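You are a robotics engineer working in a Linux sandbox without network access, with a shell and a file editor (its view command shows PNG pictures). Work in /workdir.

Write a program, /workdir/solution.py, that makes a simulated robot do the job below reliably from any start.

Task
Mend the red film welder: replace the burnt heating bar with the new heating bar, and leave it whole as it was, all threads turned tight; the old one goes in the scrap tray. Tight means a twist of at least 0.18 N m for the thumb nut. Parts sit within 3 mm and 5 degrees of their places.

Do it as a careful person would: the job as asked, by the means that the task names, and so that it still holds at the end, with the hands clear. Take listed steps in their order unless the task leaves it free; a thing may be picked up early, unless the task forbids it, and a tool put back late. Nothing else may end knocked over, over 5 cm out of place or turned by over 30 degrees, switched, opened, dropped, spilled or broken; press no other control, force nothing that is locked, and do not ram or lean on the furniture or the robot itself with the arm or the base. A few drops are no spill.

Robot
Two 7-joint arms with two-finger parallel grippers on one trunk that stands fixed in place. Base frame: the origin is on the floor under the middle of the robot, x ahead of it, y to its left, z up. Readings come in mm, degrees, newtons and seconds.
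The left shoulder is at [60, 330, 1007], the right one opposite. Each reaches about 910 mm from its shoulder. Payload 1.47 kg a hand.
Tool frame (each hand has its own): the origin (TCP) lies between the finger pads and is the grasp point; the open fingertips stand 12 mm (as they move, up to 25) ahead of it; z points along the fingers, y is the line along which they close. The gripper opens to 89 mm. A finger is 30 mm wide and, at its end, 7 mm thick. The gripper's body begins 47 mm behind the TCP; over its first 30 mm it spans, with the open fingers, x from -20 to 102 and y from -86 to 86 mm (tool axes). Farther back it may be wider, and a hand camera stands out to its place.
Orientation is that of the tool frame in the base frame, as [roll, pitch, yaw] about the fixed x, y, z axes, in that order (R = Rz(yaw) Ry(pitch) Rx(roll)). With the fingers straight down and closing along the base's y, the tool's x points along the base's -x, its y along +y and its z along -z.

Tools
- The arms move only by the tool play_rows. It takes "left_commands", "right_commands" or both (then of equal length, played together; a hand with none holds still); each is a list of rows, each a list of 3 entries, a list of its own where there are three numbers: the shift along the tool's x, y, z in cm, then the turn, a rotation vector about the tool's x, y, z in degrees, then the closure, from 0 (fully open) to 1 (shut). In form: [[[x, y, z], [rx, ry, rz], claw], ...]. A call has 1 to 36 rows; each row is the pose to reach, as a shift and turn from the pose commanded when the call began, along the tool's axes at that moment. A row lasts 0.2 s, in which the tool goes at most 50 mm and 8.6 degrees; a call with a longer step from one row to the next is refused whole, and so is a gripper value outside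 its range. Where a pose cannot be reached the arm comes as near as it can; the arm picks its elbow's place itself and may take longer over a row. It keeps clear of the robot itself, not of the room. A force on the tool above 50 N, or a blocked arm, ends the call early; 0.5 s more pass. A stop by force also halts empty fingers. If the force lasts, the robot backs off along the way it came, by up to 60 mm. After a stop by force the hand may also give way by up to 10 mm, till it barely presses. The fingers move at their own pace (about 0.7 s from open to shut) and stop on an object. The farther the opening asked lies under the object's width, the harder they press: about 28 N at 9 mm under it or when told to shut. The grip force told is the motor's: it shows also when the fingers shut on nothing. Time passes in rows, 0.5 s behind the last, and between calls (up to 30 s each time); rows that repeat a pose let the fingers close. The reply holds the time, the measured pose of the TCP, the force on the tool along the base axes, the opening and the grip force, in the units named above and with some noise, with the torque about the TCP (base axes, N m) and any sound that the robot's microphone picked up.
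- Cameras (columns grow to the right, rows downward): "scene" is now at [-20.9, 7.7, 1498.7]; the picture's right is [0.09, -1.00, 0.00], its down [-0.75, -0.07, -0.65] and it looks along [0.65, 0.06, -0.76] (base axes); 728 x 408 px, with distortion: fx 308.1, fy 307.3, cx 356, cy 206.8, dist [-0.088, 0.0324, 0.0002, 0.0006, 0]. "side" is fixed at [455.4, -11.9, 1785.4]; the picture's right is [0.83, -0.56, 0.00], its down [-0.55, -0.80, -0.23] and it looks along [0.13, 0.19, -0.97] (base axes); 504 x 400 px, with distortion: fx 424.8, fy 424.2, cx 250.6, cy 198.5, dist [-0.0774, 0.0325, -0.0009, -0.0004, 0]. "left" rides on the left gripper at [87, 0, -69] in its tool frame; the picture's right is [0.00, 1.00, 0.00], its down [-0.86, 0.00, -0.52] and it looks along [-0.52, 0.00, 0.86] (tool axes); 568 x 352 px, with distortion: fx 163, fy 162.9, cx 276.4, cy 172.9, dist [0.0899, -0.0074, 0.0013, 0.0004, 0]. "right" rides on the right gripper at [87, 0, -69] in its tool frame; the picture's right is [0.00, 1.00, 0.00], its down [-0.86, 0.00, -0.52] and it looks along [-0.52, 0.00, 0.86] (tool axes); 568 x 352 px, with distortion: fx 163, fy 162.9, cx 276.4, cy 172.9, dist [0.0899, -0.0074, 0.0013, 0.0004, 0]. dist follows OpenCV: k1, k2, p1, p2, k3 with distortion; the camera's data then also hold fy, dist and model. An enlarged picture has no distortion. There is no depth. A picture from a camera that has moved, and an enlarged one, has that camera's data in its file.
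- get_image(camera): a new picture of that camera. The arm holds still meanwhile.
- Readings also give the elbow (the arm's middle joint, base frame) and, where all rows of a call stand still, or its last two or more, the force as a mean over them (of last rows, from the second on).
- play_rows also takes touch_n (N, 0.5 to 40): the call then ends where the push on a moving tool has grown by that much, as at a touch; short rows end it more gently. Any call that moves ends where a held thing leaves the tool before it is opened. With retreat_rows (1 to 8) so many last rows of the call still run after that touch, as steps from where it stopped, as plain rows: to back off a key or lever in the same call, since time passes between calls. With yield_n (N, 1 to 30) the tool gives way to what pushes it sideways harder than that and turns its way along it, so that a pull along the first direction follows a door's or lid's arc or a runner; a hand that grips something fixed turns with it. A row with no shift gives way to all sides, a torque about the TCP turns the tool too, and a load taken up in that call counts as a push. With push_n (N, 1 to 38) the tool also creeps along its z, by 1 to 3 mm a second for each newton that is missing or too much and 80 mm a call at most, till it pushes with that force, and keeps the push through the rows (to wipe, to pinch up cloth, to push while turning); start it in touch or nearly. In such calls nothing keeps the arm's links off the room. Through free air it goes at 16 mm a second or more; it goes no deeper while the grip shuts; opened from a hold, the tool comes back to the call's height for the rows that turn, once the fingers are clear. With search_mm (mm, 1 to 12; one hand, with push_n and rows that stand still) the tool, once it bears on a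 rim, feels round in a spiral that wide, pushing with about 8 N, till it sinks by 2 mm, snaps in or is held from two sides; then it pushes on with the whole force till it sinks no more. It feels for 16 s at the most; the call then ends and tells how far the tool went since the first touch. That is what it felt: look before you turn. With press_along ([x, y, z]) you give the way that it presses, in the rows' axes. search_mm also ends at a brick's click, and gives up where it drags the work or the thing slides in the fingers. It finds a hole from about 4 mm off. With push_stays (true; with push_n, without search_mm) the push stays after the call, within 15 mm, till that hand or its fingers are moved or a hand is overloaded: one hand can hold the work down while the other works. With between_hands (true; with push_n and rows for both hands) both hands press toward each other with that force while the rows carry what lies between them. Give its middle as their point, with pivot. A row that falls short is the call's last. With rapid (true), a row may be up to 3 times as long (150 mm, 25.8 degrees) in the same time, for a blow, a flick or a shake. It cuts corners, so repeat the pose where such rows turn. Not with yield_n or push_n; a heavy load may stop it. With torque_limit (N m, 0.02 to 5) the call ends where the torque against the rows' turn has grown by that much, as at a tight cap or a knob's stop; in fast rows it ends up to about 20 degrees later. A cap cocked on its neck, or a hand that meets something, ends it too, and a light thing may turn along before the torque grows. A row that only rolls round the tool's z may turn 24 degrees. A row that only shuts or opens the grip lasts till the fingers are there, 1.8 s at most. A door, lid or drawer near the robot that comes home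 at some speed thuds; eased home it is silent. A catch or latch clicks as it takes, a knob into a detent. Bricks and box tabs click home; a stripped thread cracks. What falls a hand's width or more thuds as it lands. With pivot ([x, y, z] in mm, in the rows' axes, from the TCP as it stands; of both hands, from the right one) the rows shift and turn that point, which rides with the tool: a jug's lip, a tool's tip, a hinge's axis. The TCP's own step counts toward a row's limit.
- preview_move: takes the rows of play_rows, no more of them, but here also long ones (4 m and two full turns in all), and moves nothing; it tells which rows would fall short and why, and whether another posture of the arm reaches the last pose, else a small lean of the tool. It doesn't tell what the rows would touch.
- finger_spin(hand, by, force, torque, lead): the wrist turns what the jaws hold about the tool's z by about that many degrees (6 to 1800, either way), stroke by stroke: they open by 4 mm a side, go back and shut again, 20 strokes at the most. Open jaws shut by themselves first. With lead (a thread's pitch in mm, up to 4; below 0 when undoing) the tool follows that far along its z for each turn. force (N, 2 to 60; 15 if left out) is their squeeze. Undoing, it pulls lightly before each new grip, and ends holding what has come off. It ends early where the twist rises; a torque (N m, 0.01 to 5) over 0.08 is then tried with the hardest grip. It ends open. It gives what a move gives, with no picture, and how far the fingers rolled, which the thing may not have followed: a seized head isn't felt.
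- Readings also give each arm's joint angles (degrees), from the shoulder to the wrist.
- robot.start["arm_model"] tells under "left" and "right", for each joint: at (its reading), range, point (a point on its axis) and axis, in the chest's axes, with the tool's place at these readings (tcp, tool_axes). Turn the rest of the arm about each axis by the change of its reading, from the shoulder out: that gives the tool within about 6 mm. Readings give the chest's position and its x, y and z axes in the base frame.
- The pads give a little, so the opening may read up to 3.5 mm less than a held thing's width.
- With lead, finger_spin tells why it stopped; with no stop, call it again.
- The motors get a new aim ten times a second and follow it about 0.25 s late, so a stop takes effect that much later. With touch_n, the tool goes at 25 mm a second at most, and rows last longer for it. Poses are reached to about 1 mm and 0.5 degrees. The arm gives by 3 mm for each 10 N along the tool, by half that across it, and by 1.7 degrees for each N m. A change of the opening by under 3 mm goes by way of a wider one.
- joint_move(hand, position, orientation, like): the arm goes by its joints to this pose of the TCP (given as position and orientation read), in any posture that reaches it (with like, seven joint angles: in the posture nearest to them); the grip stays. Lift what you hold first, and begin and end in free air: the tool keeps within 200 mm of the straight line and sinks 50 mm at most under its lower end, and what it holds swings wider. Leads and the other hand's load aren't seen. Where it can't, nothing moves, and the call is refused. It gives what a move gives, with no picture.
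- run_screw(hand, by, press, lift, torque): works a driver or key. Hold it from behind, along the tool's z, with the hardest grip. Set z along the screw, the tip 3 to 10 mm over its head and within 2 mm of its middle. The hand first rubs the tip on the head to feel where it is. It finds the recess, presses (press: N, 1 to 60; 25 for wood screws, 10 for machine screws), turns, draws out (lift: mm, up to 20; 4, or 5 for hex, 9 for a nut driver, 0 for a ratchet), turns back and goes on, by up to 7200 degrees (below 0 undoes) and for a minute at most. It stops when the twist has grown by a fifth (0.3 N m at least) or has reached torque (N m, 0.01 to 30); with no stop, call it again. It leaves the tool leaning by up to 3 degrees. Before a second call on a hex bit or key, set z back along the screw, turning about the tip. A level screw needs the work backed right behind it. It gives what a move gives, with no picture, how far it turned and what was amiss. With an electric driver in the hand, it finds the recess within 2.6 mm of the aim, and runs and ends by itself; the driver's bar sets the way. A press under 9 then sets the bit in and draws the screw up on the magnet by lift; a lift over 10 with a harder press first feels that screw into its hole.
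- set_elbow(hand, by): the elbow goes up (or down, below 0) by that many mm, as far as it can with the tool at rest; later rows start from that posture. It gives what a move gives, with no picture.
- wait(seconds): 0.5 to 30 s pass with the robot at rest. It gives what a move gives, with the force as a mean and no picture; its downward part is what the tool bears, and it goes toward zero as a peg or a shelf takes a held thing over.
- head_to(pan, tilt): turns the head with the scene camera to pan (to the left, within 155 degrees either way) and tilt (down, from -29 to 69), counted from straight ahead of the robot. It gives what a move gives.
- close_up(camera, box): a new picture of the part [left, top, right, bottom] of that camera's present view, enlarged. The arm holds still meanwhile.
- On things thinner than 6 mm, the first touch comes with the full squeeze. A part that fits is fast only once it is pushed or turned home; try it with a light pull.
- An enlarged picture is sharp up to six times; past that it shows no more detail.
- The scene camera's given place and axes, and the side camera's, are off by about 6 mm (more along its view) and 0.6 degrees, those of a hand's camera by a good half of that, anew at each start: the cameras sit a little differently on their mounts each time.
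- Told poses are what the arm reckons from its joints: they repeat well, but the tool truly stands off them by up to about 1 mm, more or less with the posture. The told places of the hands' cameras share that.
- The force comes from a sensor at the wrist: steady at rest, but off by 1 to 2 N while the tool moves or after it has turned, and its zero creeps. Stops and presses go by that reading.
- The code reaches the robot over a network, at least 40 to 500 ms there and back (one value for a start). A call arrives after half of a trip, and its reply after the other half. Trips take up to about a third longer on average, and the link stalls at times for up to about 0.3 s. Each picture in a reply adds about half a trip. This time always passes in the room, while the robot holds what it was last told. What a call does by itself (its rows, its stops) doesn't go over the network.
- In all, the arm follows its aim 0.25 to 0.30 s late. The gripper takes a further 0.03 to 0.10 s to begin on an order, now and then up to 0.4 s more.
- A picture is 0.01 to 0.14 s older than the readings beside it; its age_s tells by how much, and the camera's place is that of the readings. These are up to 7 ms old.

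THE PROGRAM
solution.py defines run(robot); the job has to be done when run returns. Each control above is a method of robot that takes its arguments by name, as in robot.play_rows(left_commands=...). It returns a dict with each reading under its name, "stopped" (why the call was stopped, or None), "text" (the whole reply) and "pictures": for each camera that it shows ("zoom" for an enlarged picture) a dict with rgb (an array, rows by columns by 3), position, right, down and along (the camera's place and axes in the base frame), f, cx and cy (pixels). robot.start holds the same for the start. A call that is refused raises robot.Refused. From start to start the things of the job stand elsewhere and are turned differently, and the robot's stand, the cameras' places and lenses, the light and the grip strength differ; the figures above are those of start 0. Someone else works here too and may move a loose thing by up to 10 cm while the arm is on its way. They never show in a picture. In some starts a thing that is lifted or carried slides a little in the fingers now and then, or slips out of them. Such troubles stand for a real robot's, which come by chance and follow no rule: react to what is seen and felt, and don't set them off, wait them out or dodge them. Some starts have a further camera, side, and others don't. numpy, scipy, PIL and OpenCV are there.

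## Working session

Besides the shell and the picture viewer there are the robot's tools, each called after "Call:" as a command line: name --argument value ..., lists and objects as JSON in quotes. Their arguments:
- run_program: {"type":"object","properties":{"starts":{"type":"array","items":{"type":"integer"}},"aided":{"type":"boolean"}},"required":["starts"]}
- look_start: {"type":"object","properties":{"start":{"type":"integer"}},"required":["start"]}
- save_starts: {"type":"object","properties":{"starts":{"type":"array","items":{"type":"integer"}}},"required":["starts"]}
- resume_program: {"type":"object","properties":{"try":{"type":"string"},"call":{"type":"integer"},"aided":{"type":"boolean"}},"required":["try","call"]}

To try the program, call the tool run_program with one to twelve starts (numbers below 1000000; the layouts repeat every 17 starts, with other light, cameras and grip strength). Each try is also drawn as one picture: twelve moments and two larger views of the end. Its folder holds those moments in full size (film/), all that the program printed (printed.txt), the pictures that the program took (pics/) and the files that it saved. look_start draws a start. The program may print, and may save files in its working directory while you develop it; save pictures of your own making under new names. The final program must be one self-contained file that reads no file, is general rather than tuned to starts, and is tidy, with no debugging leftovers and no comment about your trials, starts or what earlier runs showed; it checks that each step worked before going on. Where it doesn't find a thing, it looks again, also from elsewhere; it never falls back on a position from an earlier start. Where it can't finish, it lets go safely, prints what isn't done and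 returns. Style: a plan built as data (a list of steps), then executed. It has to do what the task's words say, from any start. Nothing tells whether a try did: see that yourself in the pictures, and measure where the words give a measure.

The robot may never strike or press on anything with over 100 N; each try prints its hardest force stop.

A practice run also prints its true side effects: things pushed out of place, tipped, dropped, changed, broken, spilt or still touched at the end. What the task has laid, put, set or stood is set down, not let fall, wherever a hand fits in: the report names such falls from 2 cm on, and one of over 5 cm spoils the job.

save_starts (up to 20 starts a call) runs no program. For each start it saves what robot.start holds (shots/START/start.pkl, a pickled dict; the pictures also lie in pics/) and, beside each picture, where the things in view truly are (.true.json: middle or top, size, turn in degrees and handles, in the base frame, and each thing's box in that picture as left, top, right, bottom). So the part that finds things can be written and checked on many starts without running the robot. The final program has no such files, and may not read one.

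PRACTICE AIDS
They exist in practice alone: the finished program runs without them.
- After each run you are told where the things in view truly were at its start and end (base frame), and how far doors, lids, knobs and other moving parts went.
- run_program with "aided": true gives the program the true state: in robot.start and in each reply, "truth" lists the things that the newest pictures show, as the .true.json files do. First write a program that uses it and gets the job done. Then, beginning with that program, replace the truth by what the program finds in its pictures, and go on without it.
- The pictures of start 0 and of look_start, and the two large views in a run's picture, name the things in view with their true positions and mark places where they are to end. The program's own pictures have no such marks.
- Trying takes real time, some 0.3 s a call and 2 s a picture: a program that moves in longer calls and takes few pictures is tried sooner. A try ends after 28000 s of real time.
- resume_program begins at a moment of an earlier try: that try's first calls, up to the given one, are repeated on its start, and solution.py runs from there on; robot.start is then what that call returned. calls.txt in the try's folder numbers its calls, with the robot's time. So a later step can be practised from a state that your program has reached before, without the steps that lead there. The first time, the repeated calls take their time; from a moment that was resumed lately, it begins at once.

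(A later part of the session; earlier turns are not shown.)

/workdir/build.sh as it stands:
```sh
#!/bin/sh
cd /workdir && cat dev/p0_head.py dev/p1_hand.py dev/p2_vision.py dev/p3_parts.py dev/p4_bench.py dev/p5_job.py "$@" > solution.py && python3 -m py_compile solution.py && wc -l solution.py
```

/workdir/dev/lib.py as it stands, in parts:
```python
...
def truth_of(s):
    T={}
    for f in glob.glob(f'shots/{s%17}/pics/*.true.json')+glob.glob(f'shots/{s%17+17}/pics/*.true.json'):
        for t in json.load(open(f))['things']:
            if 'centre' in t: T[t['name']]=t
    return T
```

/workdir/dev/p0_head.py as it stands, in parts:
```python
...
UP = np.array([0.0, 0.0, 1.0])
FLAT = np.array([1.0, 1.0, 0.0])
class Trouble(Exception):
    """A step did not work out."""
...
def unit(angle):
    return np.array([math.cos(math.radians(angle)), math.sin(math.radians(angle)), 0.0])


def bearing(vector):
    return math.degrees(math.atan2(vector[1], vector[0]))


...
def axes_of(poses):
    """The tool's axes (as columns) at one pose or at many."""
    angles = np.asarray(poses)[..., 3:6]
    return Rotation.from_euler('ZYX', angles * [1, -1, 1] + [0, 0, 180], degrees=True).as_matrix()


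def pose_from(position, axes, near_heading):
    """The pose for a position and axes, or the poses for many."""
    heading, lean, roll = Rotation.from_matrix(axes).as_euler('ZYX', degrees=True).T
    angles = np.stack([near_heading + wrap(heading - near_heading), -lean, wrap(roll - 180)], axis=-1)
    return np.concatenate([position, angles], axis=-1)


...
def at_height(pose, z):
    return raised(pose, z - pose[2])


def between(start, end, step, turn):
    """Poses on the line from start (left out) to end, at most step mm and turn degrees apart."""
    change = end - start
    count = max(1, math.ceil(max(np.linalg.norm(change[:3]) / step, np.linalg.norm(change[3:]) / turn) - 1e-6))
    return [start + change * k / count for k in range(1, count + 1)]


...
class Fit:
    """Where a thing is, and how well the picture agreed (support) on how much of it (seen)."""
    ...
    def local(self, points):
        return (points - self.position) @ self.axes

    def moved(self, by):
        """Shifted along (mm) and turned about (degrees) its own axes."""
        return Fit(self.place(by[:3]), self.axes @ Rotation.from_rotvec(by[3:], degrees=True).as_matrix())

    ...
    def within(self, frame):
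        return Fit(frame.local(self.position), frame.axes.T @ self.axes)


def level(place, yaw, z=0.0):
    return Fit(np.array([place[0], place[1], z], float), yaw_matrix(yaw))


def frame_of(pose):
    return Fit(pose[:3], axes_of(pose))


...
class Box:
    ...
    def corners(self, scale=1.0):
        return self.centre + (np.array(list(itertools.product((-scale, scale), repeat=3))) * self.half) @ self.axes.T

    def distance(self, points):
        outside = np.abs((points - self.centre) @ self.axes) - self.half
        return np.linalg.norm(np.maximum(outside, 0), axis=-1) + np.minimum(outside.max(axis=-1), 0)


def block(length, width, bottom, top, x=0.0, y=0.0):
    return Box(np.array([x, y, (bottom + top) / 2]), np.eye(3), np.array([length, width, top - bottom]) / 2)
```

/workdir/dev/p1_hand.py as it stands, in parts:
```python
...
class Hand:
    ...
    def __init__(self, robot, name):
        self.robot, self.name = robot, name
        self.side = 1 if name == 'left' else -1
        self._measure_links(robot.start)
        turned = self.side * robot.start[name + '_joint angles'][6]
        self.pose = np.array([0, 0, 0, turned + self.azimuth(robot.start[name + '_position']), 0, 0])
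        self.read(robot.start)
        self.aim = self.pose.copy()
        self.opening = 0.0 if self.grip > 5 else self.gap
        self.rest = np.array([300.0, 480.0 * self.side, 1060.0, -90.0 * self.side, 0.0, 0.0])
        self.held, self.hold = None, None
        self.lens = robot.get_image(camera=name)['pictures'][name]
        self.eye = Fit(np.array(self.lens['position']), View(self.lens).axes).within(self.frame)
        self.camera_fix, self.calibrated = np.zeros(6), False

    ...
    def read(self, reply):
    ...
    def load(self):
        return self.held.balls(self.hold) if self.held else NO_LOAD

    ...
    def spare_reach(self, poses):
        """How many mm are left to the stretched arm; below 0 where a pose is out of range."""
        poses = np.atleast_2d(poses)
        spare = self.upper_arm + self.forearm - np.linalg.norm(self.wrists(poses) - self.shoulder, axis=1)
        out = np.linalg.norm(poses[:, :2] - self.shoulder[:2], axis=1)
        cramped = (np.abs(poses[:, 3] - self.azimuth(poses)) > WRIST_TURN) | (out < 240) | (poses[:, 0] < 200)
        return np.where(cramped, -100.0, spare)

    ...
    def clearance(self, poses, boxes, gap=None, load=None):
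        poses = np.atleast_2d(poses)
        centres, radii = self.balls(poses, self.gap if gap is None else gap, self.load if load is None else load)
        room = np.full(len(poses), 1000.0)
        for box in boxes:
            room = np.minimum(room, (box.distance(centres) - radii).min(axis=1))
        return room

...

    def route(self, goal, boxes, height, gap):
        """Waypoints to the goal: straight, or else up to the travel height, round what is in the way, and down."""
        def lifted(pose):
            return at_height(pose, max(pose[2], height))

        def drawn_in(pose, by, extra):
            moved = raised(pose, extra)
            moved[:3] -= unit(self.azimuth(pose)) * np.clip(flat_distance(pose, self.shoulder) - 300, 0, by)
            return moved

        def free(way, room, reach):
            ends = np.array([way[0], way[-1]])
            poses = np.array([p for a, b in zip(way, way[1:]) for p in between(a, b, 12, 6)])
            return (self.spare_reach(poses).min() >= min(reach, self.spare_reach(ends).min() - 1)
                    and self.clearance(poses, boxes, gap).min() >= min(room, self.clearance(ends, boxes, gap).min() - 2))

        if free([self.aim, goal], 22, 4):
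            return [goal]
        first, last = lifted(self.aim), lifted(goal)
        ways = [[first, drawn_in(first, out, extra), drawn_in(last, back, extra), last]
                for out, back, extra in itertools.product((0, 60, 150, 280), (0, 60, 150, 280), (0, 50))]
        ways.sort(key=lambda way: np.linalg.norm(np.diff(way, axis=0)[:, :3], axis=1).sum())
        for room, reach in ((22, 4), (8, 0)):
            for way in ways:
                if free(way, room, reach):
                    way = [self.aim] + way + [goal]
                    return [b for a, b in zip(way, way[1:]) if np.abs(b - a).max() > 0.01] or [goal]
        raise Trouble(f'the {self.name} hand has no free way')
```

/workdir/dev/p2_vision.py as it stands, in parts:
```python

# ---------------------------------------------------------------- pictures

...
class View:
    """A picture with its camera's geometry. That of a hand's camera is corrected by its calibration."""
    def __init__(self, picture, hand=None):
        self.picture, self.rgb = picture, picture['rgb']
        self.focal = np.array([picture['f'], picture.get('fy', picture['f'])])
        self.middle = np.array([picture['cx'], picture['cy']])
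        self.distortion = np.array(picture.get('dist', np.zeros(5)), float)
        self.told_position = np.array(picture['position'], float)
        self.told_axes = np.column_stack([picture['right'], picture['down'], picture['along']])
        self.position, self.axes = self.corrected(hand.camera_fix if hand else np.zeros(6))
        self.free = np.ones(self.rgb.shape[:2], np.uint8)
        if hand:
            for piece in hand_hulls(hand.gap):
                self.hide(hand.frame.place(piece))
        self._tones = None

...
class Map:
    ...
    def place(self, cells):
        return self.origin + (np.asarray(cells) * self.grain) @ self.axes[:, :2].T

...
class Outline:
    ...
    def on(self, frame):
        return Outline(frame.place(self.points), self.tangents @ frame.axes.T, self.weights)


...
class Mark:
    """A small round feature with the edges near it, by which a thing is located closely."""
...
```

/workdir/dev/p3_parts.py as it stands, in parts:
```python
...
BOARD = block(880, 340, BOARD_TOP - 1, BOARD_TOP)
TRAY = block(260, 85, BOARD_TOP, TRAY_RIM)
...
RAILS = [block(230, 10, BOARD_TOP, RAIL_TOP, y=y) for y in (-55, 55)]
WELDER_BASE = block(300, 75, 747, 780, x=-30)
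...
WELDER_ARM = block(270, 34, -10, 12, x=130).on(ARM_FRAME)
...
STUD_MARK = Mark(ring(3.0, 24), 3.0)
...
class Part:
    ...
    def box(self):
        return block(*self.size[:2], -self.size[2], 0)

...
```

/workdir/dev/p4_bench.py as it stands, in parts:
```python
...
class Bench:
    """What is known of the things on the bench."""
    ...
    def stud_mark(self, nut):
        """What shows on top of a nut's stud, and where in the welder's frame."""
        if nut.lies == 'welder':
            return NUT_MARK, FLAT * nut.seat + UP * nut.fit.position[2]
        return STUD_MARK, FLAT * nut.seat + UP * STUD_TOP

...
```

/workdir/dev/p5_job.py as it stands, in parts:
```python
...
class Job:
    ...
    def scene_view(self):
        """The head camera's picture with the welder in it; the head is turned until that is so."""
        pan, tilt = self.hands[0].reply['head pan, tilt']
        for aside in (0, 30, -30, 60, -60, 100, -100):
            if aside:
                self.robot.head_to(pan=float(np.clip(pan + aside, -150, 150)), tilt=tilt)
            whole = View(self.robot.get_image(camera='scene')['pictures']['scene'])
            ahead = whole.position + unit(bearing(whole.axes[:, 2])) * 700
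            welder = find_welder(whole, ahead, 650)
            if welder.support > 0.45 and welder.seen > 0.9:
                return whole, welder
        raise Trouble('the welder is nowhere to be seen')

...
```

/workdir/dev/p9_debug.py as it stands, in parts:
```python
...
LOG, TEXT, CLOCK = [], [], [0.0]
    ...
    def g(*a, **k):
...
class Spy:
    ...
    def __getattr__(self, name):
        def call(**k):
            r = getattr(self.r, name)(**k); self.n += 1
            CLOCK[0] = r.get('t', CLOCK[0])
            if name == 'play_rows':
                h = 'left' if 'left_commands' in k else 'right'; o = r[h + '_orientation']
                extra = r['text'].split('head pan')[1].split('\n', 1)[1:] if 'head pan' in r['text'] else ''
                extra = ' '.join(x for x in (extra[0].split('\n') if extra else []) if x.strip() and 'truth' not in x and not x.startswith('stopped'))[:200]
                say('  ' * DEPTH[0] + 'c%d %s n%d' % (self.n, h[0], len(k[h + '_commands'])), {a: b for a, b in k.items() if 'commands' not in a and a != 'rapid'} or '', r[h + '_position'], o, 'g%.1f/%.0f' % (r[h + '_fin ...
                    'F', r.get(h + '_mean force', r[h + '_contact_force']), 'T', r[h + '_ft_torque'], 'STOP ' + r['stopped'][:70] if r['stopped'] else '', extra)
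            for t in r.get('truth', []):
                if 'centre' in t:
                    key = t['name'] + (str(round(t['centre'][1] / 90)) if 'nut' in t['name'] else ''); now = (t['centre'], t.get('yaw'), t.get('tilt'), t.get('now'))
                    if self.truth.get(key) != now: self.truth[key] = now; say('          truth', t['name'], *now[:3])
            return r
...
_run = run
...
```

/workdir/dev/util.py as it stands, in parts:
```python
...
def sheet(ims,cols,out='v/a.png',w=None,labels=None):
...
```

Call:
run_program --starts '[0,6]' --aided true

```text
start 0: the program ran to its end; ended at 17 s after 9 calls; force stops 0; side effects: none; picture: runs/012_start0/film.png
truly, at the start (base frame, mm): red film welder middle [615.0, 63.0, 785.0], turned -90.0 degrees; new heating bar middle [691.0, -177.0, 754.0], turned -90.0 degrees; bar cover middle [615.0, 33.0, 796.0], turned -90.0 degrees; thumb nut middle [615.0, 128.0, 807.0], turned -90.0 degrees; thumb nut middle [616.0, -62.0, 807.0], turned -90.0 degrees; burnt heating bar middle [615.0, 33.0, 788.0], turned -90.0 degrees; scrap tray top [556.0, 368.0, 744.0], turned -90.0 degrees; film welder arm middle [615.0, 250.0, 962.0], turned to 112.0 degrees (shut 0.0, open 112.0); scrap tray middle [556.0, 368.0, 752.0], turned -90.0 degrees; welder repair board middle [661.0, 108.0, 740.0], turned -90.0 degrees
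truly, at the end (base frame, mm): red film welder middle [615.0, 63.0, 785.0], turned -90.0 degrees; new heating bar middle [691.0, -177.0, 754.0], turned -90.0 degrees; bar cover middle [615.0, 33.0, 796.0], turned -90.0 degrees; thumb nut middle [615.0, 128.0, 807.0], turned -90.0 degrees; thumb nut middle [616.0, -62.0, 807.0], turned -90.0 degrees; burnt heating bar middle [615.0, 33.0, 788.0], turned -90.0 degrees; scrap tray top [556.0, 368.0, 744.0], turned -90.0 degrees; film welder arm middle [615.0, 250.0, 962.0], turned to 112.0 degrees (shut 0.0, open 112.0); scrap tray middle [556.0, 368.0, 752.0], turned -90.0 degrees
truly, parts that move: film welder arm turns from 0 (shut) to 112 (open) degrees: 112 at the start, 112 to 112 on the way, 112 at the end
hand, lean, low, high = bench.plan_strokes(nut, self.hands)
                            ~~~~~~~~~~~~~~~~~~^^^^^^^^^^^^^^^^^
  File "solution.py", line 1648, in g
    r = f(*a, **k)
  File "solution.py", line 1000, in plan_strokes
    poses, strains = self.strain(hand, nut, nut.hold(15, 0, lean), fits, NUT_GAP)
                     ~~~~~~~~~~~^^^^^^^^^^^^^^^^^^^^^^^^^^^^^^^^^^^^^^^^^^^^^^^^^
  File "solution.py", line 924, in strain
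    boxes = [box for box in self.boxes(part, stack=floor < BED_TOP) if box.top > floor]
                            ~~~~~~~~~~^^^^^^^^^^^^^^^^^^^^^^^^^^^^^
  File "solution.py", line 912, in boxes
    boxes += [block(4000, 4000, 0, BOARD_TOP)] + [block(224, 28, 780, 814).on(self.welder)] * stack
                                                 ~~~~~~~~~~~~~~~~~~~~~~~~~~~~~~~~~~~~~~~~~~~^~~~~~~
TypeError: can't multiply sequence by non-int of type 'numpy.bool'

t=7

start 6: the program ran to its end; ended at 14 s after 9 calls; force stops 0; side effects: none; picture: runs/012_start6/film.png
truly, at the start (base frame, mm): red film welder middle [720.0, 234.0, 785.0], turned -102.0 degrees; new heating bar middle [727.0, -174.0, 754.0], turned -91.0 degrees; bar cover middle [713.0, 205.0, 796.0], turned -102.0 degrees; thumb nut middle [734.0, 298.0, 807.0], turned -102.0 degrees; thumb nut middle [693.0, 112.0, 807.0], turned -102.0 degrees; burnt heating bar middle [713.0, 205.0, 788.0], turned -102.0 degrees; scrap tray top [598.0, 372.0, 744.0], turned -91.0 degrees; scrap tray middle [598.0, 372.0, 752.0], turned -91.0 degrees; welder repair board middle [700.0, 111.0, 740.0], turned -91.0 degrees; film welder arm middle [760.0, 417.0, 962.0], turned to 112.0 degrees (shut 0.0, open 112.0)
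truly, at the end (base frame, mm): red film welder middle [720.0, 234.0, 785.0], turned -102.0 degrees; new heating bar middle [727.0, -174.0, 754.0], turned -91.0 degrees; bar cover middle [713.0, 205.0, 796.0], turned -102.0 degrees; thumb nut middle [734.0, 298.0, 807.0], turned -102.0 degrees; thumb nut middle [693.0, 112.0, 807.0], turned -102.0 degrees; burnt heating bar middle [713.0, 205.0, 788.0], turned -102.0 degrees; scrap tray top [598.0, 372.0, 744.0], turned -91.0 degrees; scrap tray middle [598.0, 372.0, 752.0], turned -91.0 degrees
truly, parts that move: film welder arm turns from 0 (shut) to 112 (open) degrees: 112 at the start, 112 to 112 on the way, 112 at the end
hand, lean, low, high = bench.plan_strokes(nut, self.hands)
                            ~~~~~~~~~~~~~~~~~~^^^^^^^^^^^^^^^^^
  File "solution.py", line 1648, in g
    r = f(*a, **k)
  File "solution.py", line 1000, in plan_strokes
    poses, strains = self.strain(hand, nut, nut.hold(15, 0, lean), fits, NUT_GAP)
                     ~~~~~~~~~~~^^^^^^^^^^^^^^^^^^^^^^^^^^^^^^^^^^^^^^^^^^^^^^^^^
  File "solution.py", line 924, in strain
    boxes = [box for box in self.boxes(part, stack=floor < BED_TOP) if box.top > floor]
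                            ~~~~~~~~~~^^^^^^^^^^^^^^^^^^^^^^^^^^^^^
  File "solution.py", line 912, in boxes
    boxes += [block(4000, 4000, 0, BOARD_TOP)] + [block(224, 28, 780, 814).on(self.welder)] * stack
                                                 ~~~~~~~~~~~~~~~~~~~~~~~~~~~~~~~~~~~~~~~~~~~^~~~~~~
TypeError: can't multiply sequence by non-int of type 'numpy.bool'

t=6
```

```bash
cd /workdir && sed -i 's/stack=floor < BED_TOP/stack=bool(floor < BED_TOP)/' dev/p4_bench.py && cat > dev/mock.py <<'E'
"""Logic test without physics or pictures. usage: mock.py layout[:seed] ..."""
from dev.lib import *
load('p0_head','p1_hand','p2_vision','p3_parts','p4_bench','p5_job')
BOARDS={2:([690,135],-92),3:([690,90],-89),4:([770,-75],-89),11:([697,140],-89),16:([695,30],-90)}
TRAYS={2:([590,400],-92),9:([706,-370],-133),11:([625,190],-89)}
class World:
    def __init__(s,n,seed):
        T=truth_of(n);L=lambda k:level(T[k]['centre'],T[k]['yaw'])
        s.board=L('welder repair board') if 'welder repair board' in T else level(*BOARDS[n])
        s.tray=L('scrap tray') if 'scrap tray' in T else level(*TRAYS[n])
        s.welder=L('bar cover');nb=L('new heating bar')
        if seed:
            r=np.random.default_rng(seed);G=level(s.board.position+r.uniform(-1,1,3)*[30,90,0],s.board.yaw+r.uniform(-8,8));B=s.board
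            s.tray,s.welder,nb,s.board=[f.within(B).on(G) for f in (s.tray,s.welder,nb,B)]
        s.rails=level(nb.position-88*unit(nb.yaw+90),nb.yaw+90)
        b=Bench();s.parts={p.name:Fit(s.welder.place(p.seat),s.welder.axes) for p in b.parts};s.size={p.name:p.size for p in b.parts}
        s.parts[b.new_bar.name]=level(nb.position,nb.yaw,758);s.thread={b.inner_nut.name:0.0,b.outer_nut.name:0.0}
        s.start=pickle.load(open(f'shots/{n}/start.pkl','rb'));s.t=0;s.Refused=Exception
        s.pose={h:np.array([*s.start[h+'_position'],-180*d,0,0.]) for h,d in (('left',1),('right',-1))};s.gap={'left':88.8,'right':88.8};s.held={}
        s.eye={h:Fit(np.array(s.start['pictures'][h]['position']),View(s.start['pictures'][h]).axes).within(frame_of(s.pose[h])) for h in s.pose}
    def reply(s,stopped=None):
        r={'stopped':stopped,'t':round(s.t,1),'text':'','head pan, tilt':[0,45]}
        for h,d in (('left',1),('right',-1)):
            p=s.pose[h];r.update({h+'_position':p[:3].round(2).tolist(),h+'_orientation':Rotation.from_matrix(axes_of(p)).as_euler('xyz',degrees=True).round(2).tolist(),h+'_contact_force':[0,0,0],h+'_ft_torque':[0,0,0],h+'_finger_gap':s.gap[h],h+'_grip_force':0,
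              h+'_joint angles':[0]*6+[d*(p[3]-bearing(p[:3]-[60,330*d,0]))]})
        return r
    def pic(s,c):
        p=dict(s.start['pictures'][c]);s.t+=0.4
        if c in s.pose: e=s.eye[c].on(frame_of(s.pose[c]));p.update(position=e.position,right=e.axes[:,0],down=e.axes[:,1],along=e.axes[:,2])
        return p
    def get_image(s,camera): return {**s.reply(),'pictures':{camera:s.pic(camera)}}
    def close_up(s,camera,box): return {'pictures':{'zoom':s.pic(camera)}}
    def wait(s,seconds): return s.reply()
    def floor(s,name,f):
        w=s.welder.local(f.position)
        if abs(w[1])<5 and abs(w[0])<110: return 806 if 'nut' in name else 792 if 'cover' in name else 784
        if TRAY.on(s.tray).distance(f.position*FLAT+UP*750)<0: return 744
        return 740
    def play_rows(s,left_commands=None,right_commands=None,rapid=False,touch_n=None,torque_limit=None,**k):
        h='left' if left_commands else 'right';rows=left_commands or right_commands;F=frame_of(s.pose[h]);s.t+=0.9;assert len(rows)<=36
        for shift,turn,c in rows:
            f=F.moved(np.r_[np.array(shift)*10,turn]);old=s.pose[h];new=pose_from(f.position,f.axes,old[3]);s.t+=0.2
            d=f.within(frame_of(old));rv=Rotation.from_matrix(d.axes).as_rotvec(degrees=True)
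            assert np.linalg.norm(d.position)<=(150 if rapid else 50) and np.linalg.norm(rv)<=(25.8 if rapid else 24 if np.linalg.norm(rv[:2])<0.1 else 8.6),(d.position,rv)
            if h in s.held:
                name,hold=s.held[h];g=hold.on(f)
                if name in s.thread:
                    a=s.thread[name]+new[3]-old[3]
                    if a<-5 and torque_limit: return s.reply('the torque grew')
                    s.thread[name]=a
                    if a>2150 and new[3]>old[3]: del s.thread[name];continue
                    s.parts[name]=level(s.parts[name].position,g.yaw,814+np.clip(a,0,2160)/360);new[2]=min(new[2],old[2]+0.1);s.pose[h]=new
                    s.held[h]=name,s.parts[name].within(frame_of(new))
                else:
                    if touch_n and g.position[2]-s.size[name][2]<s.floor(name,g)-0.3 and new[2]<old[2]:
                        if s.floor(name,g)==806: s.thread[name]=2140.
                        return s.reply('changed by as much as was asked')
                    s.parts[name]=g
            s.pose[h]=new;want=89*(1-c)
            if abs(want-s.gap[h])>1 and not(h in s.held and want<s.gap[h]): s.t+=0.4
            if h in s.held and want>s.gap[h]: del s.held[h]
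            if h not in s.held:
                s.gap[h]=want
                near=[(np.linalg.norm(p.place([np.clip(p.local(f.place([0,0,20]))[0],-60,60)*('nut' not in n),0,-4])-f.place([0,0,20])),n) for n,p in s.parts.items()]
                if want<5 and min(near)[0]<12: n=min(near)[1];s.held[h]=n,s.parts[n].within(f);s.gap[h]=s.size[n][1]-1
        return s.reply()
def good(f): return Fit(f.position.copy(),f.axes,0.9,1.0)
def find_welder(*a): return good(W.welder)
def find_tray(*a): return good(W.tray)
def find_board(*a): return good(W.board)
def find_rails(*a): return good(W.rails)
def search_part(v,part,*a): return [good(W.parts[part.name])]
def fit_outline(v,o,f,*a): return good(f)
def mfind(self,view,guess,within):
    c=[Fit(W.welder.place([x,0,811]),np.eye(3)) for x in (-95,95)] if self is STUD_MARK else [h.on(W.parts[p.name]) for p in Bench().parts if p.mark is self for h in p.holes]
    f=min(c,key=lambda f:np.linalg.norm(f.position-guess.position));return good(f) if np.linalg.norm(f.position-guess.position)<within+3 else guess
Mark.find=mfind
load('p9_debug')
def packed(v): return None
for a in sys.argv[1:]:
    n,_,seed=a.partition(':');W=World(int(n),int(seed or 0));TEXT.clear();LOG.clear();t0=time.time();print('=====',a,end=' ')
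    try: _run(Spy(W))
    except Exception: print(traceback.format_exc()[-1200:])
    open(f'/tmp/mock{n}.txt','w').write('\n'.join(TEXT))
    S=[l.split('-> [')[1].split(',')[:4] for l in TEXT if '< plan_strokes' in l]
    print('   t=%.0f cpu %.0f'%(W.t,time.time()-t0),'relays',sum('> pass_over' in l for l in TEXT),'cal',sum('> calibrate' in l for l in TEXT),[(x[0][0],int(x[1]),round(float(x[3][:-1].split(']')[0])-float(x[2]))) for x in S[-2:]])
E
timeout 500 python3 -m dev.mock 0 6
```

```text
===== 0 take off the thumb nut at the hinge: the left hand has no free way
take off the thumb nut at the hinge: the left hand has no free way
take off the thumb nut at the hinge: the left hand has no free way
take off the thumb nut at the hinge: the left hand has no free way
Not done: take off the thumb nut at the hinge; lay the bar cover aside; put the burnt heating bar in the scrap tray; fit the new heating bar; fit the bar cover; screw on the thumb nut at the hinge; screw on the outer thumb nut; take the hands clear
   t=241 cpu 5 relays 0 cal 1 [('l', 0, 270), ('l', 0, 215)]
===== 6     ~~~~~~~~~~~~^^^^^
  File "dev/p9_debug.py", line 34, in g
    r = f(*a, **k)
  File "dev/p5_job.py", line 425, in unscrew
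    total += self.stroke(hand, nut, axis, lean, 30 * ((high - first) // 30), 23.5)[0]
             ~~~~~~~~~~~^^^^^^^^^^^^^^^^^^^^^^^^^^^^^^^^^^^^^^^^^^^^^^^^^^^^^^^^^^
  File "dev/p5_job.py", line 374, in stroke
    stopped = hand.play([self.turning_pose(nut, axis, lean, first + turn, top - press + turn * PITCH / 360)
                         for turn in np.sign(by) * np.array(turns[1:])], **options)
  File "dev/p1_hand.py", line 167, in play
    reply = self.robot.play_rows(**{self.name + '_commands': self.rows(*part)}, **options)
  File "dev/p9_debug.py", line 66, in call
    r = getattr(self.r, name)(**k); self.n += 1
  File "/workdir/dev/mock.py", line 44, in play_rows
    assert np.linalg.norm(d.position)<=(150 if rapid else 50) and np.linalg.norm(rv)<=(25.8 if rapid else 24 if np.linalg.norm(rv[:2])<0.1 else 8.6),(d.position,rv)
           ^^^^^^^^^^^^^^^^^^^^^^^^^^^^^^^^^^^^^^^^^^^^^^^^^^^^^^^^^^^^^^^^^^^^^^^^^^^^^^^^^^^^^^^^^^^^^^^^^^^^^^^^^^^^^^^^^^^^^^^^^^^^^^^^^^^^^^^^^
AssertionError: (array([-0.  , -0.  , -0.12]), array([ -0. ,  -0. , -43.5]))

   t=239 cpu 2 relays 0 cal 1 [('l', 0, 270), ('l', 0, 185)]
```

```bash
cd /workdir && sed -i 's/del s.thread\[name\];continue/del s.thread[name];s.pose[h]=new;continue/' dev/mock.py && grep -n "plan_strokes\|no free\|> " /tmp/mock0.txt | sed -n 1,50p | cut -c1-220; grep -B14 -m1 "no free" /tmp/mock0.txt | cut -c1-200
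```

```text
1:    0.4 > survey []
2:    0.4   > draw_back []
5:    6.2   > scene_view []
6:    6.2     #0 find_welder [., [ 676.     73.52 1498.7 ], 650] -> Fit([615.  33.   0.] y-90.0 t0.0 s0.90/1.00) 
7:    6.2   < scene_view  -> [., Fit([615.  33.   0.] y-90.0 t0.0 s0.90/1.00)] 
8:    6.2   #1 find_board [., [615.  33.   0.]] -> Fit([661. 108.   0.] y-90.0 t0.0 s0.90/1.00) 
9:    6.2   #2 find_welder [., [615.  33.   0.], 60, -90.00] -> Fit([615.  33.   0.] y-90.0 t0.0 s0.90/1.00) 
10:    6.2   #3 find_board [., [615.  33.   0.]] -> Fit([661. 108.   0.] y-90.0 t0.0 s0.90/1.00) 
11:    6.2   #4 find_tray [., [661. 108.   0.], 450] -> Fit([556. 368.   0.] y-90.0 t0.0 s0.90/1.00) 
12:    6.2   > search_scene [., new heating bar, 750.00]
13:    6.2     #5 search_part [., new heating bar, [661. 108.   0.], 440, 758.00] -> [Fit([ 691. -177.  758.] y-90.0 t0.0 s0.90/1.00)] 
14:    6.2     #6 search_part [., new heating bar, [ 691. -177.  758.], 70, 758.00] -> [Fit([ 691. -177.  758.] y-90.0 t0.0 s0.90/1.00)] 
15:    6.2   < search_scene  -> Fit([ 691. -177.  758.] y-90.0 t0.0 s0.90/1.00) 
16:    6.2   #7 find_rails [., Fit([ 691. -177.  758.] y-90.0 t0.0 s0.90/1.00)] -> Fit([ 603. -177.    0.] y0.0 t0.0 s0.90/1.00) 
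17:    6.2 > take_off_nut [outer thumb nut]
18:    6.2   > unscrew [outer thumb nut]
19:    6.2     > grip_on_stud [outer thumb nut, 1]
20:    6.2       < plan_strokes [outer thumb nut, [left, right]] -> [left, 0, -170.24, 99.76] 
21:    6.2       > calibrate [left, outer thumb nut]
22:    6.2         > refind_welder [left]
23:    6.2           > look_from_above [left, [615.  -7. 784.], 170]
25:   10.7           < look_from_above  -> . 
26:   10.7           #8 find_welder [., [615.  33.   0.], 150, -90.00] -> Fit([615.  33.   0.] y-90.0 t0.0 s0.90/1.00) 
28:   14.0         #9 find [., ., Fit([615. 128. 814.] y-90.0 t0.0 s0.00/0.00), 20] -> Fit([615. 128. 814.] y-90.0 t0.0 s0.90/1.00) 
31:   16.5         #10 find [., ., Fit([615. 128. 814.] y-90.0 t0.0 s0.00/0.00), 20] -> Fit([615. 128. 814.] y-90.0 t0.0 s0.90/1.00) 
34:   19.0         #11 find [., ., Fit([615. 128. 814.] y-90.0 t0.0 s0.00/0.00), 20] -> Fit([615. 128. 814.] y-90.0 t0.0 s0.90/1.00) 
37:   20.9         #12 find [., ., Fit([615. 128. 814.] y-90.0 t0.0 s0.00/0.00), 20] -> Fit([615. 128. 814.] y-90.0 t0.0 s0.90/1.00) 
40:   23.2         #13 find [., ., Fit([615. 128. 814.] y-90.0 t0.0 s0.00/0.00), 20] -> Fit([615. 128. 814.] y-90.0 t0.0 s0.90/1.00) 
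41:   23.2         #14 find [., ., Fit([615. -62. 814.] y-90.0 t0.0 s0.00/0.00), 8] -> Fit([615. -62. 814.] y-90.0 t0.0 s0.90/1.00) 
44:   25.5         #15 find [., ., Fit([615. 128. 814.] y-90.0 t0.0 s0.00/0.00), 8] -> Fit([615. 128. 814.] y-90.0 t0.0 s0.90/1.00) 
45:   25.5         #16 find [., ., Fit([615. -62. 814.] y-90.0 t0.0 s0.00/0.00), 8] -> Fit([615. -62. 814.] y-90.0 t0.0 s0.90/1.00) 
47:   25.5         > correct_survey [Fit([615.  33.   0.] y-90.0 t0.0 s0.00/0.00)]
48:   25.5       < plan_strokes [outer thumb nut, [left]] -> [left, 0, -170.24, 99.76] 
49:   25.5       > locate_welder [left, [outer thumb nut], [ 615.    -62.    866.8  -155.24    0.      0.  ], 60.00]
51:   30.8         #17 find [., ., Fit([615. -62. 814.] y-90.0 t0.0 s0.00/0.00), 5] -> Fit([615. -62. 814.] y-90.0 t0.0 s0.90/1.00) 
53:   30.8       > take [left, outer thumb nut, [ 615.   -62.   826.8 -165.     0.     0. ], 42.00]
58:   38.4     < grip_on_stud  -> [left, [-0.   0.  12.8], 0, -170.24, 99.76] 
78:  115.9     > holds_fast [left]
80:  117.6     < holds_fast  -> False 
81:  117.6     > lift [left, outer thumb nut, Fit([-0.   0.  12.8] y15.0 t0.0 s0.00/0.00)]
84:  121.2   > lay_aside [outer thumb nut]
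85:  121.2     > set_down [left, ., bench]
87:  124.9       > measure_held [left]
88:  124.9         > measure [left, outer thumb nut, Fit([721.  93. 794.] y-30.0 t0.0 s0.00/0.00), 6, [ 5  5  1  0  0 10]]
89:  124.9           #18 find [., ., Fit([721.  93. 794.] y-30.0 t0.0 s0.00/0.00), 6] -> Fit([721.01  92.99 794.  ] y60.0 t0.0 s0.90/1.00) 
91:  124.9         < measure  -> Fit([721.01  92.99 794.  ] y60.0 t0.0 s0.90/1.00) 
92:  124.9       < measure_held  -> True 
94:  128.4       > lower [left, [ 721.01   93.01  766.8  -105.     -0.      0.  ]]
97:  132.6       < lower  -> 0.11 
98:  132.6       > release [left, bench]
  217.7     c85 l n11  [615.0, 128.0, 831.8] [180.0, -0.0, -135.0] g27.0/0 F [0, 0, 0] T [0, 0, 0]  
  221.0     c86 l n12  [615.0, 128.0, 832.3] [-180.0, 0.0, 45.0] g27.0/0 F [0, 0, 0] T [0, 0, 0]  
  224.9     c87 l n11  [615.0, 128.0, 832.3] [180.0, -0.0, -135.0] g27.0/0 F [0, 0, 0] T [0, 0, 0]  
  228.2     c88 l n12  [615.0, 128.0, 832.8] [-180.0, 0.0, 45.0] g27.0/0 F [0, 0, 0] T [0, 0, 0]  
  232.1     c89 l n11  [615.0, 128.0, 832.8] [180.0, -0.0, -135.0] g27.0/0 F [0, 0, 0] T [0, 0, 0]  
  235.4     c90 l n12  [615.0, 128.0, 833.3] [-180.0, 0.0, 45.0] g27.0/0 F [0, 0, 0] T [0, 0, 0]  
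  235.4     > holds_fast [left]
  237.1       c91 l n4  [615.0, 128.0, 834.9] [-180.0, 0.0, 45.0] g27.0/0 F [0, 0, 0] T [0, 0, 0]  
  237.1     < holds_fast  -> False 
  237.1     > lift [left, thumb nut at the hinge, Fit([-0.   0.  12.8] y15.0 t0.0 s0.00/0.00)]
  239.6       c92 l n8  [615.0, 128.0, 866.9] [-180.0, 0.0, 45.0] g27.0/0 F [0, 0, 0] T [0, 0, 0]  
  240.7       c93 l n1  [615.0, 128.0, 874.9] [-180.0, 0.0, 45.0] g27.0/0 F [0, 0, 0] T [0, 0, 0]  
  240.7   > lay_aside [thumb nut at the hinge]
  240.7     > set_down [left, ., bench]
  240.7     ! set_down the left hand has no free way
```

```bash
cd /workdir && python3 - <<'E'
s=open('dev/p1_hand.py').read()
a=s.index('    def route(')
s=s[:a]+'''    def route(self, goal, boxes, height, gap):
        """Waypoints to the goal: straight, or else at the travel height and by way of an open place."""
        def free(start, end, room, reach):
            poses = np.array([start] + between(start, end, 12, 6))
            spare, clear = self.spare_reach(poses), self.clearance(poses, boxes, gap)
            return (spare.min() >= min(reach, spare[0] - 1, spare[-1] - 1)
                    and clear.min() >= min(room, clear[0] - 2, clear[-1] - 2))

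        if free(self.aim, goal, 22, 4):
            return [goal]
        first, last = (at_height(pose, max(pose[2], height)) for pose in (self.aim, goal))
        middle = (first + last) / 2
        places = middle[:3] + np.array(list(itertools.product(range(-400, 401, 40), range(-400, 401, 40), (0, 50))))
        detours = np.linalg.norm(places - first[:3], axis=1) + np.linalg.norm(places - last[:3], axis=1)
        places = places[np.argsort(detours + 0.1 * np.linalg.norm(places - middle[:3], axis=1))]
        turns = [[middle[3:]], [first[3:]], [last[3:]], [first[3:], last[3:]]]
        open_air = []
        for angles in (middle[3:], first[3:], last[3:]):
            poses = np.column_stack([places, np.tile(angles, (len(places), 1))])
            open_air.append((self.spare_reach(poses) > 4) & (self.clearance(poses, boxes, gap) > 24))
        for room, reach in ((22, 4), (8, 0)):
            for index, kind in np.argwhere(np.column_stack(open_air + [open_air[1] & open_air[2]]))[:600]:
                way = [first] + [np.append(places[index], angles) for angles in turns[kind]] + [last]
                if all(free(start, end, room, reach) for start, end in zip(way, way[1:])):
                    way = [self.aim] + way + [goal]
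                    return [end for start, end in zip(way, way[1:]) if np.abs(end - start).max() > 0.01]
        raise Trouble(f'the {self.name} hand has no free way')
'''
open('dev/p1_hand.py','w').write(s)
E
(timeout 560 python3 -m dev.mock 0 1 2 3 4 5 6 7 8 > /tmp/m1.txt 2>&1 &  timeout 560 python3 -m dev.mock 9 10 11 12 13 14 15 16 > /tmp/m2.txt 2>&1; wait; cut -c1-200 /tmp/m1.txt /tmp/m2.txt | uniq | head -90)
```

```text
===== 0 take off the thumb nut at the hinge: the left hand has no free way
take off the thumb nut at the hinge: the left hand has no free way
Not done: take off the thumb nut at the hinge; lay the bar cover aside; put the burnt heating bar in the scrap tray; fit the new heating bar; fit the bar cover; screw on the thumb nut at the hinge; sc
   t=241 cpu 30 relays 0 cal 1 [('l', 0, 270), ('l', 0, 215)]
===== 1 lay the bar cover aside: the left hand has no free way
lay the bar cover aside: the left hand has no free way
Not done: lay the bar cover aside; put the burnt heating bar in the scrap tray; fit the new heating bar; fit the bar cover; screw on the thumb nut at the hinge; screw on the outer thumb nut; take the 
   t=311 cpu 44 relays 0 cal 2 [('r', 0, 270), ('r', 0, 150)]
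===== 2 lay the bar cover aside: the left hand has no free way
lay the bar cover aside: the left hand has no free way
Not done: lay the bar cover aside; put the burnt heating bar in the scrap tray; fit the new heating bar; fit the bar cover; screw on the thumb nut at the hinge; screw on the outer thumb nut; take the 
   t=381 cpu 46 relays 0 cal 1 [('l', 26, 110), ('l', 0, 215)]
===== 3 The welder is mended.
   t=829 cpu 10 relays 0 cal 1 [('l', 0, 210), ('l', 20, 140)]
===== 4 lay the bar cover aside: there is no free place on the board for the bar cover
lay the bar cover aside: there is no free place on the board for the bar cover
Not done: lay the bar cover aside; put the burnt heating bar in the scrap tray; fit the new heating bar; fit the bar cover; screw on the thumb nut at the hinge; screw on the outer thumb nut; take the 
   t=262 cpu 3 relays 0 cal 1 [('r', 0, 270), ('r', 0, 185)]
===== 5 The welder is mended.
   t=682 cpu 19 relays 0 cal 2 [('l', 0, 185), ('l', 0, 270)]
===== 6 The welder is mended.
   t=650 cpu 7 relays 0 cal 1 [('l', 0, 185), ('l', 0, 270)]
===== 7 fit the new heating bar: there is no free place on the board for the new heating bar
fit the new heating bar: there is no free place on the board for the new heating bar
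Not done: fit the new heating bar; fit the bar cover; screw on the thumb nut at the hinge; screw on the outer thumb nut; take the hands clear
   t=427 cpu 5 relays 4 cal 1 [('l', 20, 130), ('l', 0, 205)]
===== 8 The welder is mended.
   t=640 cpu 7 relays 0 cal 1 [('l', 0, 195), ('l', 0, 270)]
===== 9 lay the bar cover aside: no place on the board is within reach
lay the bar cover aside: no place on the board is within reach
Not done: lay the bar cover aside; put the burnt heating bar in the scrap tray; fit the new heating bar; fit the bar cover; screw on the thumb nut at the hinge; screw on the outer thumb nut; take the 
   t=278 cpu 3 relays 0 cal 1 [('r', 0, 270), ('r', 0, 145)]
===== 10 The welder is mended.
   t=927 cpu 14 relays 2 cal 2 [('l', 0, 225), ('l', 32, 110)]
===== 11 lay the bar cover aside: there is no free place on the board for the bar cover
lay the bar cover aside: there is no free place on the board for the bar cover
Not done: lay the bar cover aside; put the burnt heating bar in the scrap tray; fit the new heating bar; fit the bar cover; screw on the thumb nut at the hinge; screw on the outer thumb nut; take the 
   t=353 cpu 8 relays 0 cal 1 [('l', 20, 140), ('l', 0, 200)]
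===== 12 The welder is mended.
   t=666 cpu 10 relays 0 cal 2 [('l', 0, 215), ('r', 0, 270)]
===== 13 The welder is mended.
   t=636 cpu 11 relays 0 cal 1 [('l', 0, 190), ('l', 0, 270)]
===== 14 lay the bar cover aside: the left hand has no free way
lay the bar cover aside: the left hand has no free way
Not done: lay the bar cover aside; put the burnt heating bar in the scrap tray; fit the new heating bar; fit the bar cover; screw on the thumb nut at the hinge; screw on the outer thumb nut; take the 
   t=313 cpu 44 relays 0 cal 2 [('r', 0, 270), ('r', 0, 155)]
===== 15 lay the bar cover aside: the left hand has no free way
lay the bar cover aside: the left hand has no free way
Not done: lay the bar cover aside; put the burnt heating bar in the scrap tray; fit the new heating bar; fit the bar cover; screw on the thumb nut at the hinge; screw on the outer thumb nut; take the 
   t=386 cpu 48 relays 0 cal 1 [('l', 8, 130), ('l', 0, 205)]
===== 16 The welder is mended.
   t=870 cpu 13 relays 2 cal 2 [('l', 0, 205), ('l', 20, 140)]
```

```bash
cd /workdir && cat >> dev/mock.py <<'E'
    im=np.full((330,560,3),255,np.uint8);P=lambda p:np.round(np.stack([280-p[...,1]*0.4,390-p[...,0]*0.4],-1)).astype(np.int32)
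    def dr(box,col): cv2.polylines(im,[cv2.convexHull(P(box.corners()))],True,col,1)
    dr(BOARD.on(W.board),(150,100,0));dr(TRAY.on(W.tray),(200,200,0))
    for b in (WELDER_BASE,WELDER_ARM): dr(b.on(W.welder),(255,0,0))
    for b in RAILS: dr(b.on(W.rails),(100,50,0))
    for y in (330,-330): cv2.circle(im,tuple(map(int,P(np.array([60,y])))),int(715*0.4),(0,160,0),1)
    for name,f in SET: dr(block(*W.size[name][:2],-1,0).on(f),(0,0,255) if 'cover' in name or 'nut' in name else (0,0,0) if 'burnt' in name else (255,0,255))
    SET.clear();cv2.putText(im,a,(5,20),0,0.6,(0,0,0));cv2.imwrite(f'/tmp/map_{a}.png',im[...,::-1])
E
python3 - <<'E'
s=open('/workdir/dev/mock.py').read()
s=s.replace("if h in s.held and want>s.gap[h]: del s.held[h]","if h in s.held and want>s.gap[h]: n=s.held.pop(h)[0];SET.append((n,s.parts[n]))").replace("class World:","SET=[]\nclass World:").replace("s.start=pickle","SET.append((b.new_bar.name,s.parts[b.new_bar.name]));s.start=pickle")
open('/workdir/dev/mock.py','w').write(s)
E
cat > mocks.sh <<'E'
#!/bin/bash
cd /workdir; rm -f /tmp/map_*.png; A=();B=();i=0; for x in "$@"; do if ((i++%2)); then A+=($x); else B+=($x); fi; done
timeout 560 python3 -m dev.mock "${A[@]}" > /tmp/m1.txt 2>&1 & timeout 560 python3 -m dev.mock "${B[@]}" > /tmp/m2.txt 2>&1; wait
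cat /tmp/m1.txt /tmp/m2.txt | cut -c1-150 | uniq | grep -v "^Not done" | sed ':a;N;$!ba;s/mended.\n/mended./g' | head -70
python3 -c "
from dev.util import *
sheet([np.array(Image.open(f)) for f in sorted(glob.glob('/tmp/map_*.png'))],3)"
E
chmod +x mocks.sh; ./mocks.sh 0 1 2 4 7 9 11 14 15 10 16 5 >/dev/null; for n in 0 1 2; do grep -B6 -m1 "no free way" /tmp/mock$n.txt | cut -c1-200; done
```

```text
  237.3     < holds_fast  -> False 
  237.3     > lift [left, thumb nut at the hinge, Fit([-0.   0.  12.8] y15.0 t0.0 s0.00/0.00)]
  239.8       c92 l n8  [615.0, 128.0, 866.9] [-180.0, 0.0, 45.0] g27.0/0 F [0, 0, 0] T [0, 0, 0]  
  240.9       c93 l n1  [615.0, 128.0, 874.9] [-180.0, 0.0, 45.0] g27.0/0 F [0, 0, 0] T [0, 0, 0]  
  240.9   > lay_aside [thumb nut at the hinge]
  240.9     > set_down [left, ., bench]
  240.9     ! set_down the left hand has no free way
  306.6       > lift [left, bar cover, Fit([-4.59  0.   21.13] y-0.0 t20.0 s0.00/0.00)]
  309.1         c137 l n8  [619.35, -32.11, 853.42] [-180.0, -20.0, -97.0] g25.0/0 F [0, 0, 0] T [0, 0, 0]  
  310.2         c138 l n1  [619.35, -32.11, 861.42] [-180.0, -20.0, -97.0] g25.0/0 F [0, 0, 0] T [0, 0, 0]  
  310.2     < pick  -> True 
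  310.2   < fetch  -> left cpu 3.7
  310.2   > set_down [left, ., bench]
  310.2   ! set_down the left hand has no free way
  376.6       > lift [left, bar cover, Fit([-2.11  0.   19.96] y-0.0 t10.0 s0.00/0.00)]
  379.1         c138 l n8  [747.67, 143.35, 852.03] [180.0, -10.0, -76.0] g25.0/0 F [0, 0, 0] T [0, 0, 0]  
  380.2         c139 l n1  [747.67, 143.35, 860.03] [180.0, -10.0, -76.0] g25.0/0 F [0, 0, 0] T [0, 0, 0]  
  380.2     < pick  -> True 
  380.2   < fetch  -> left 
  380.2   > set_down [left, ., bench]
  380.2   ! set_down the left hand has no free way
```

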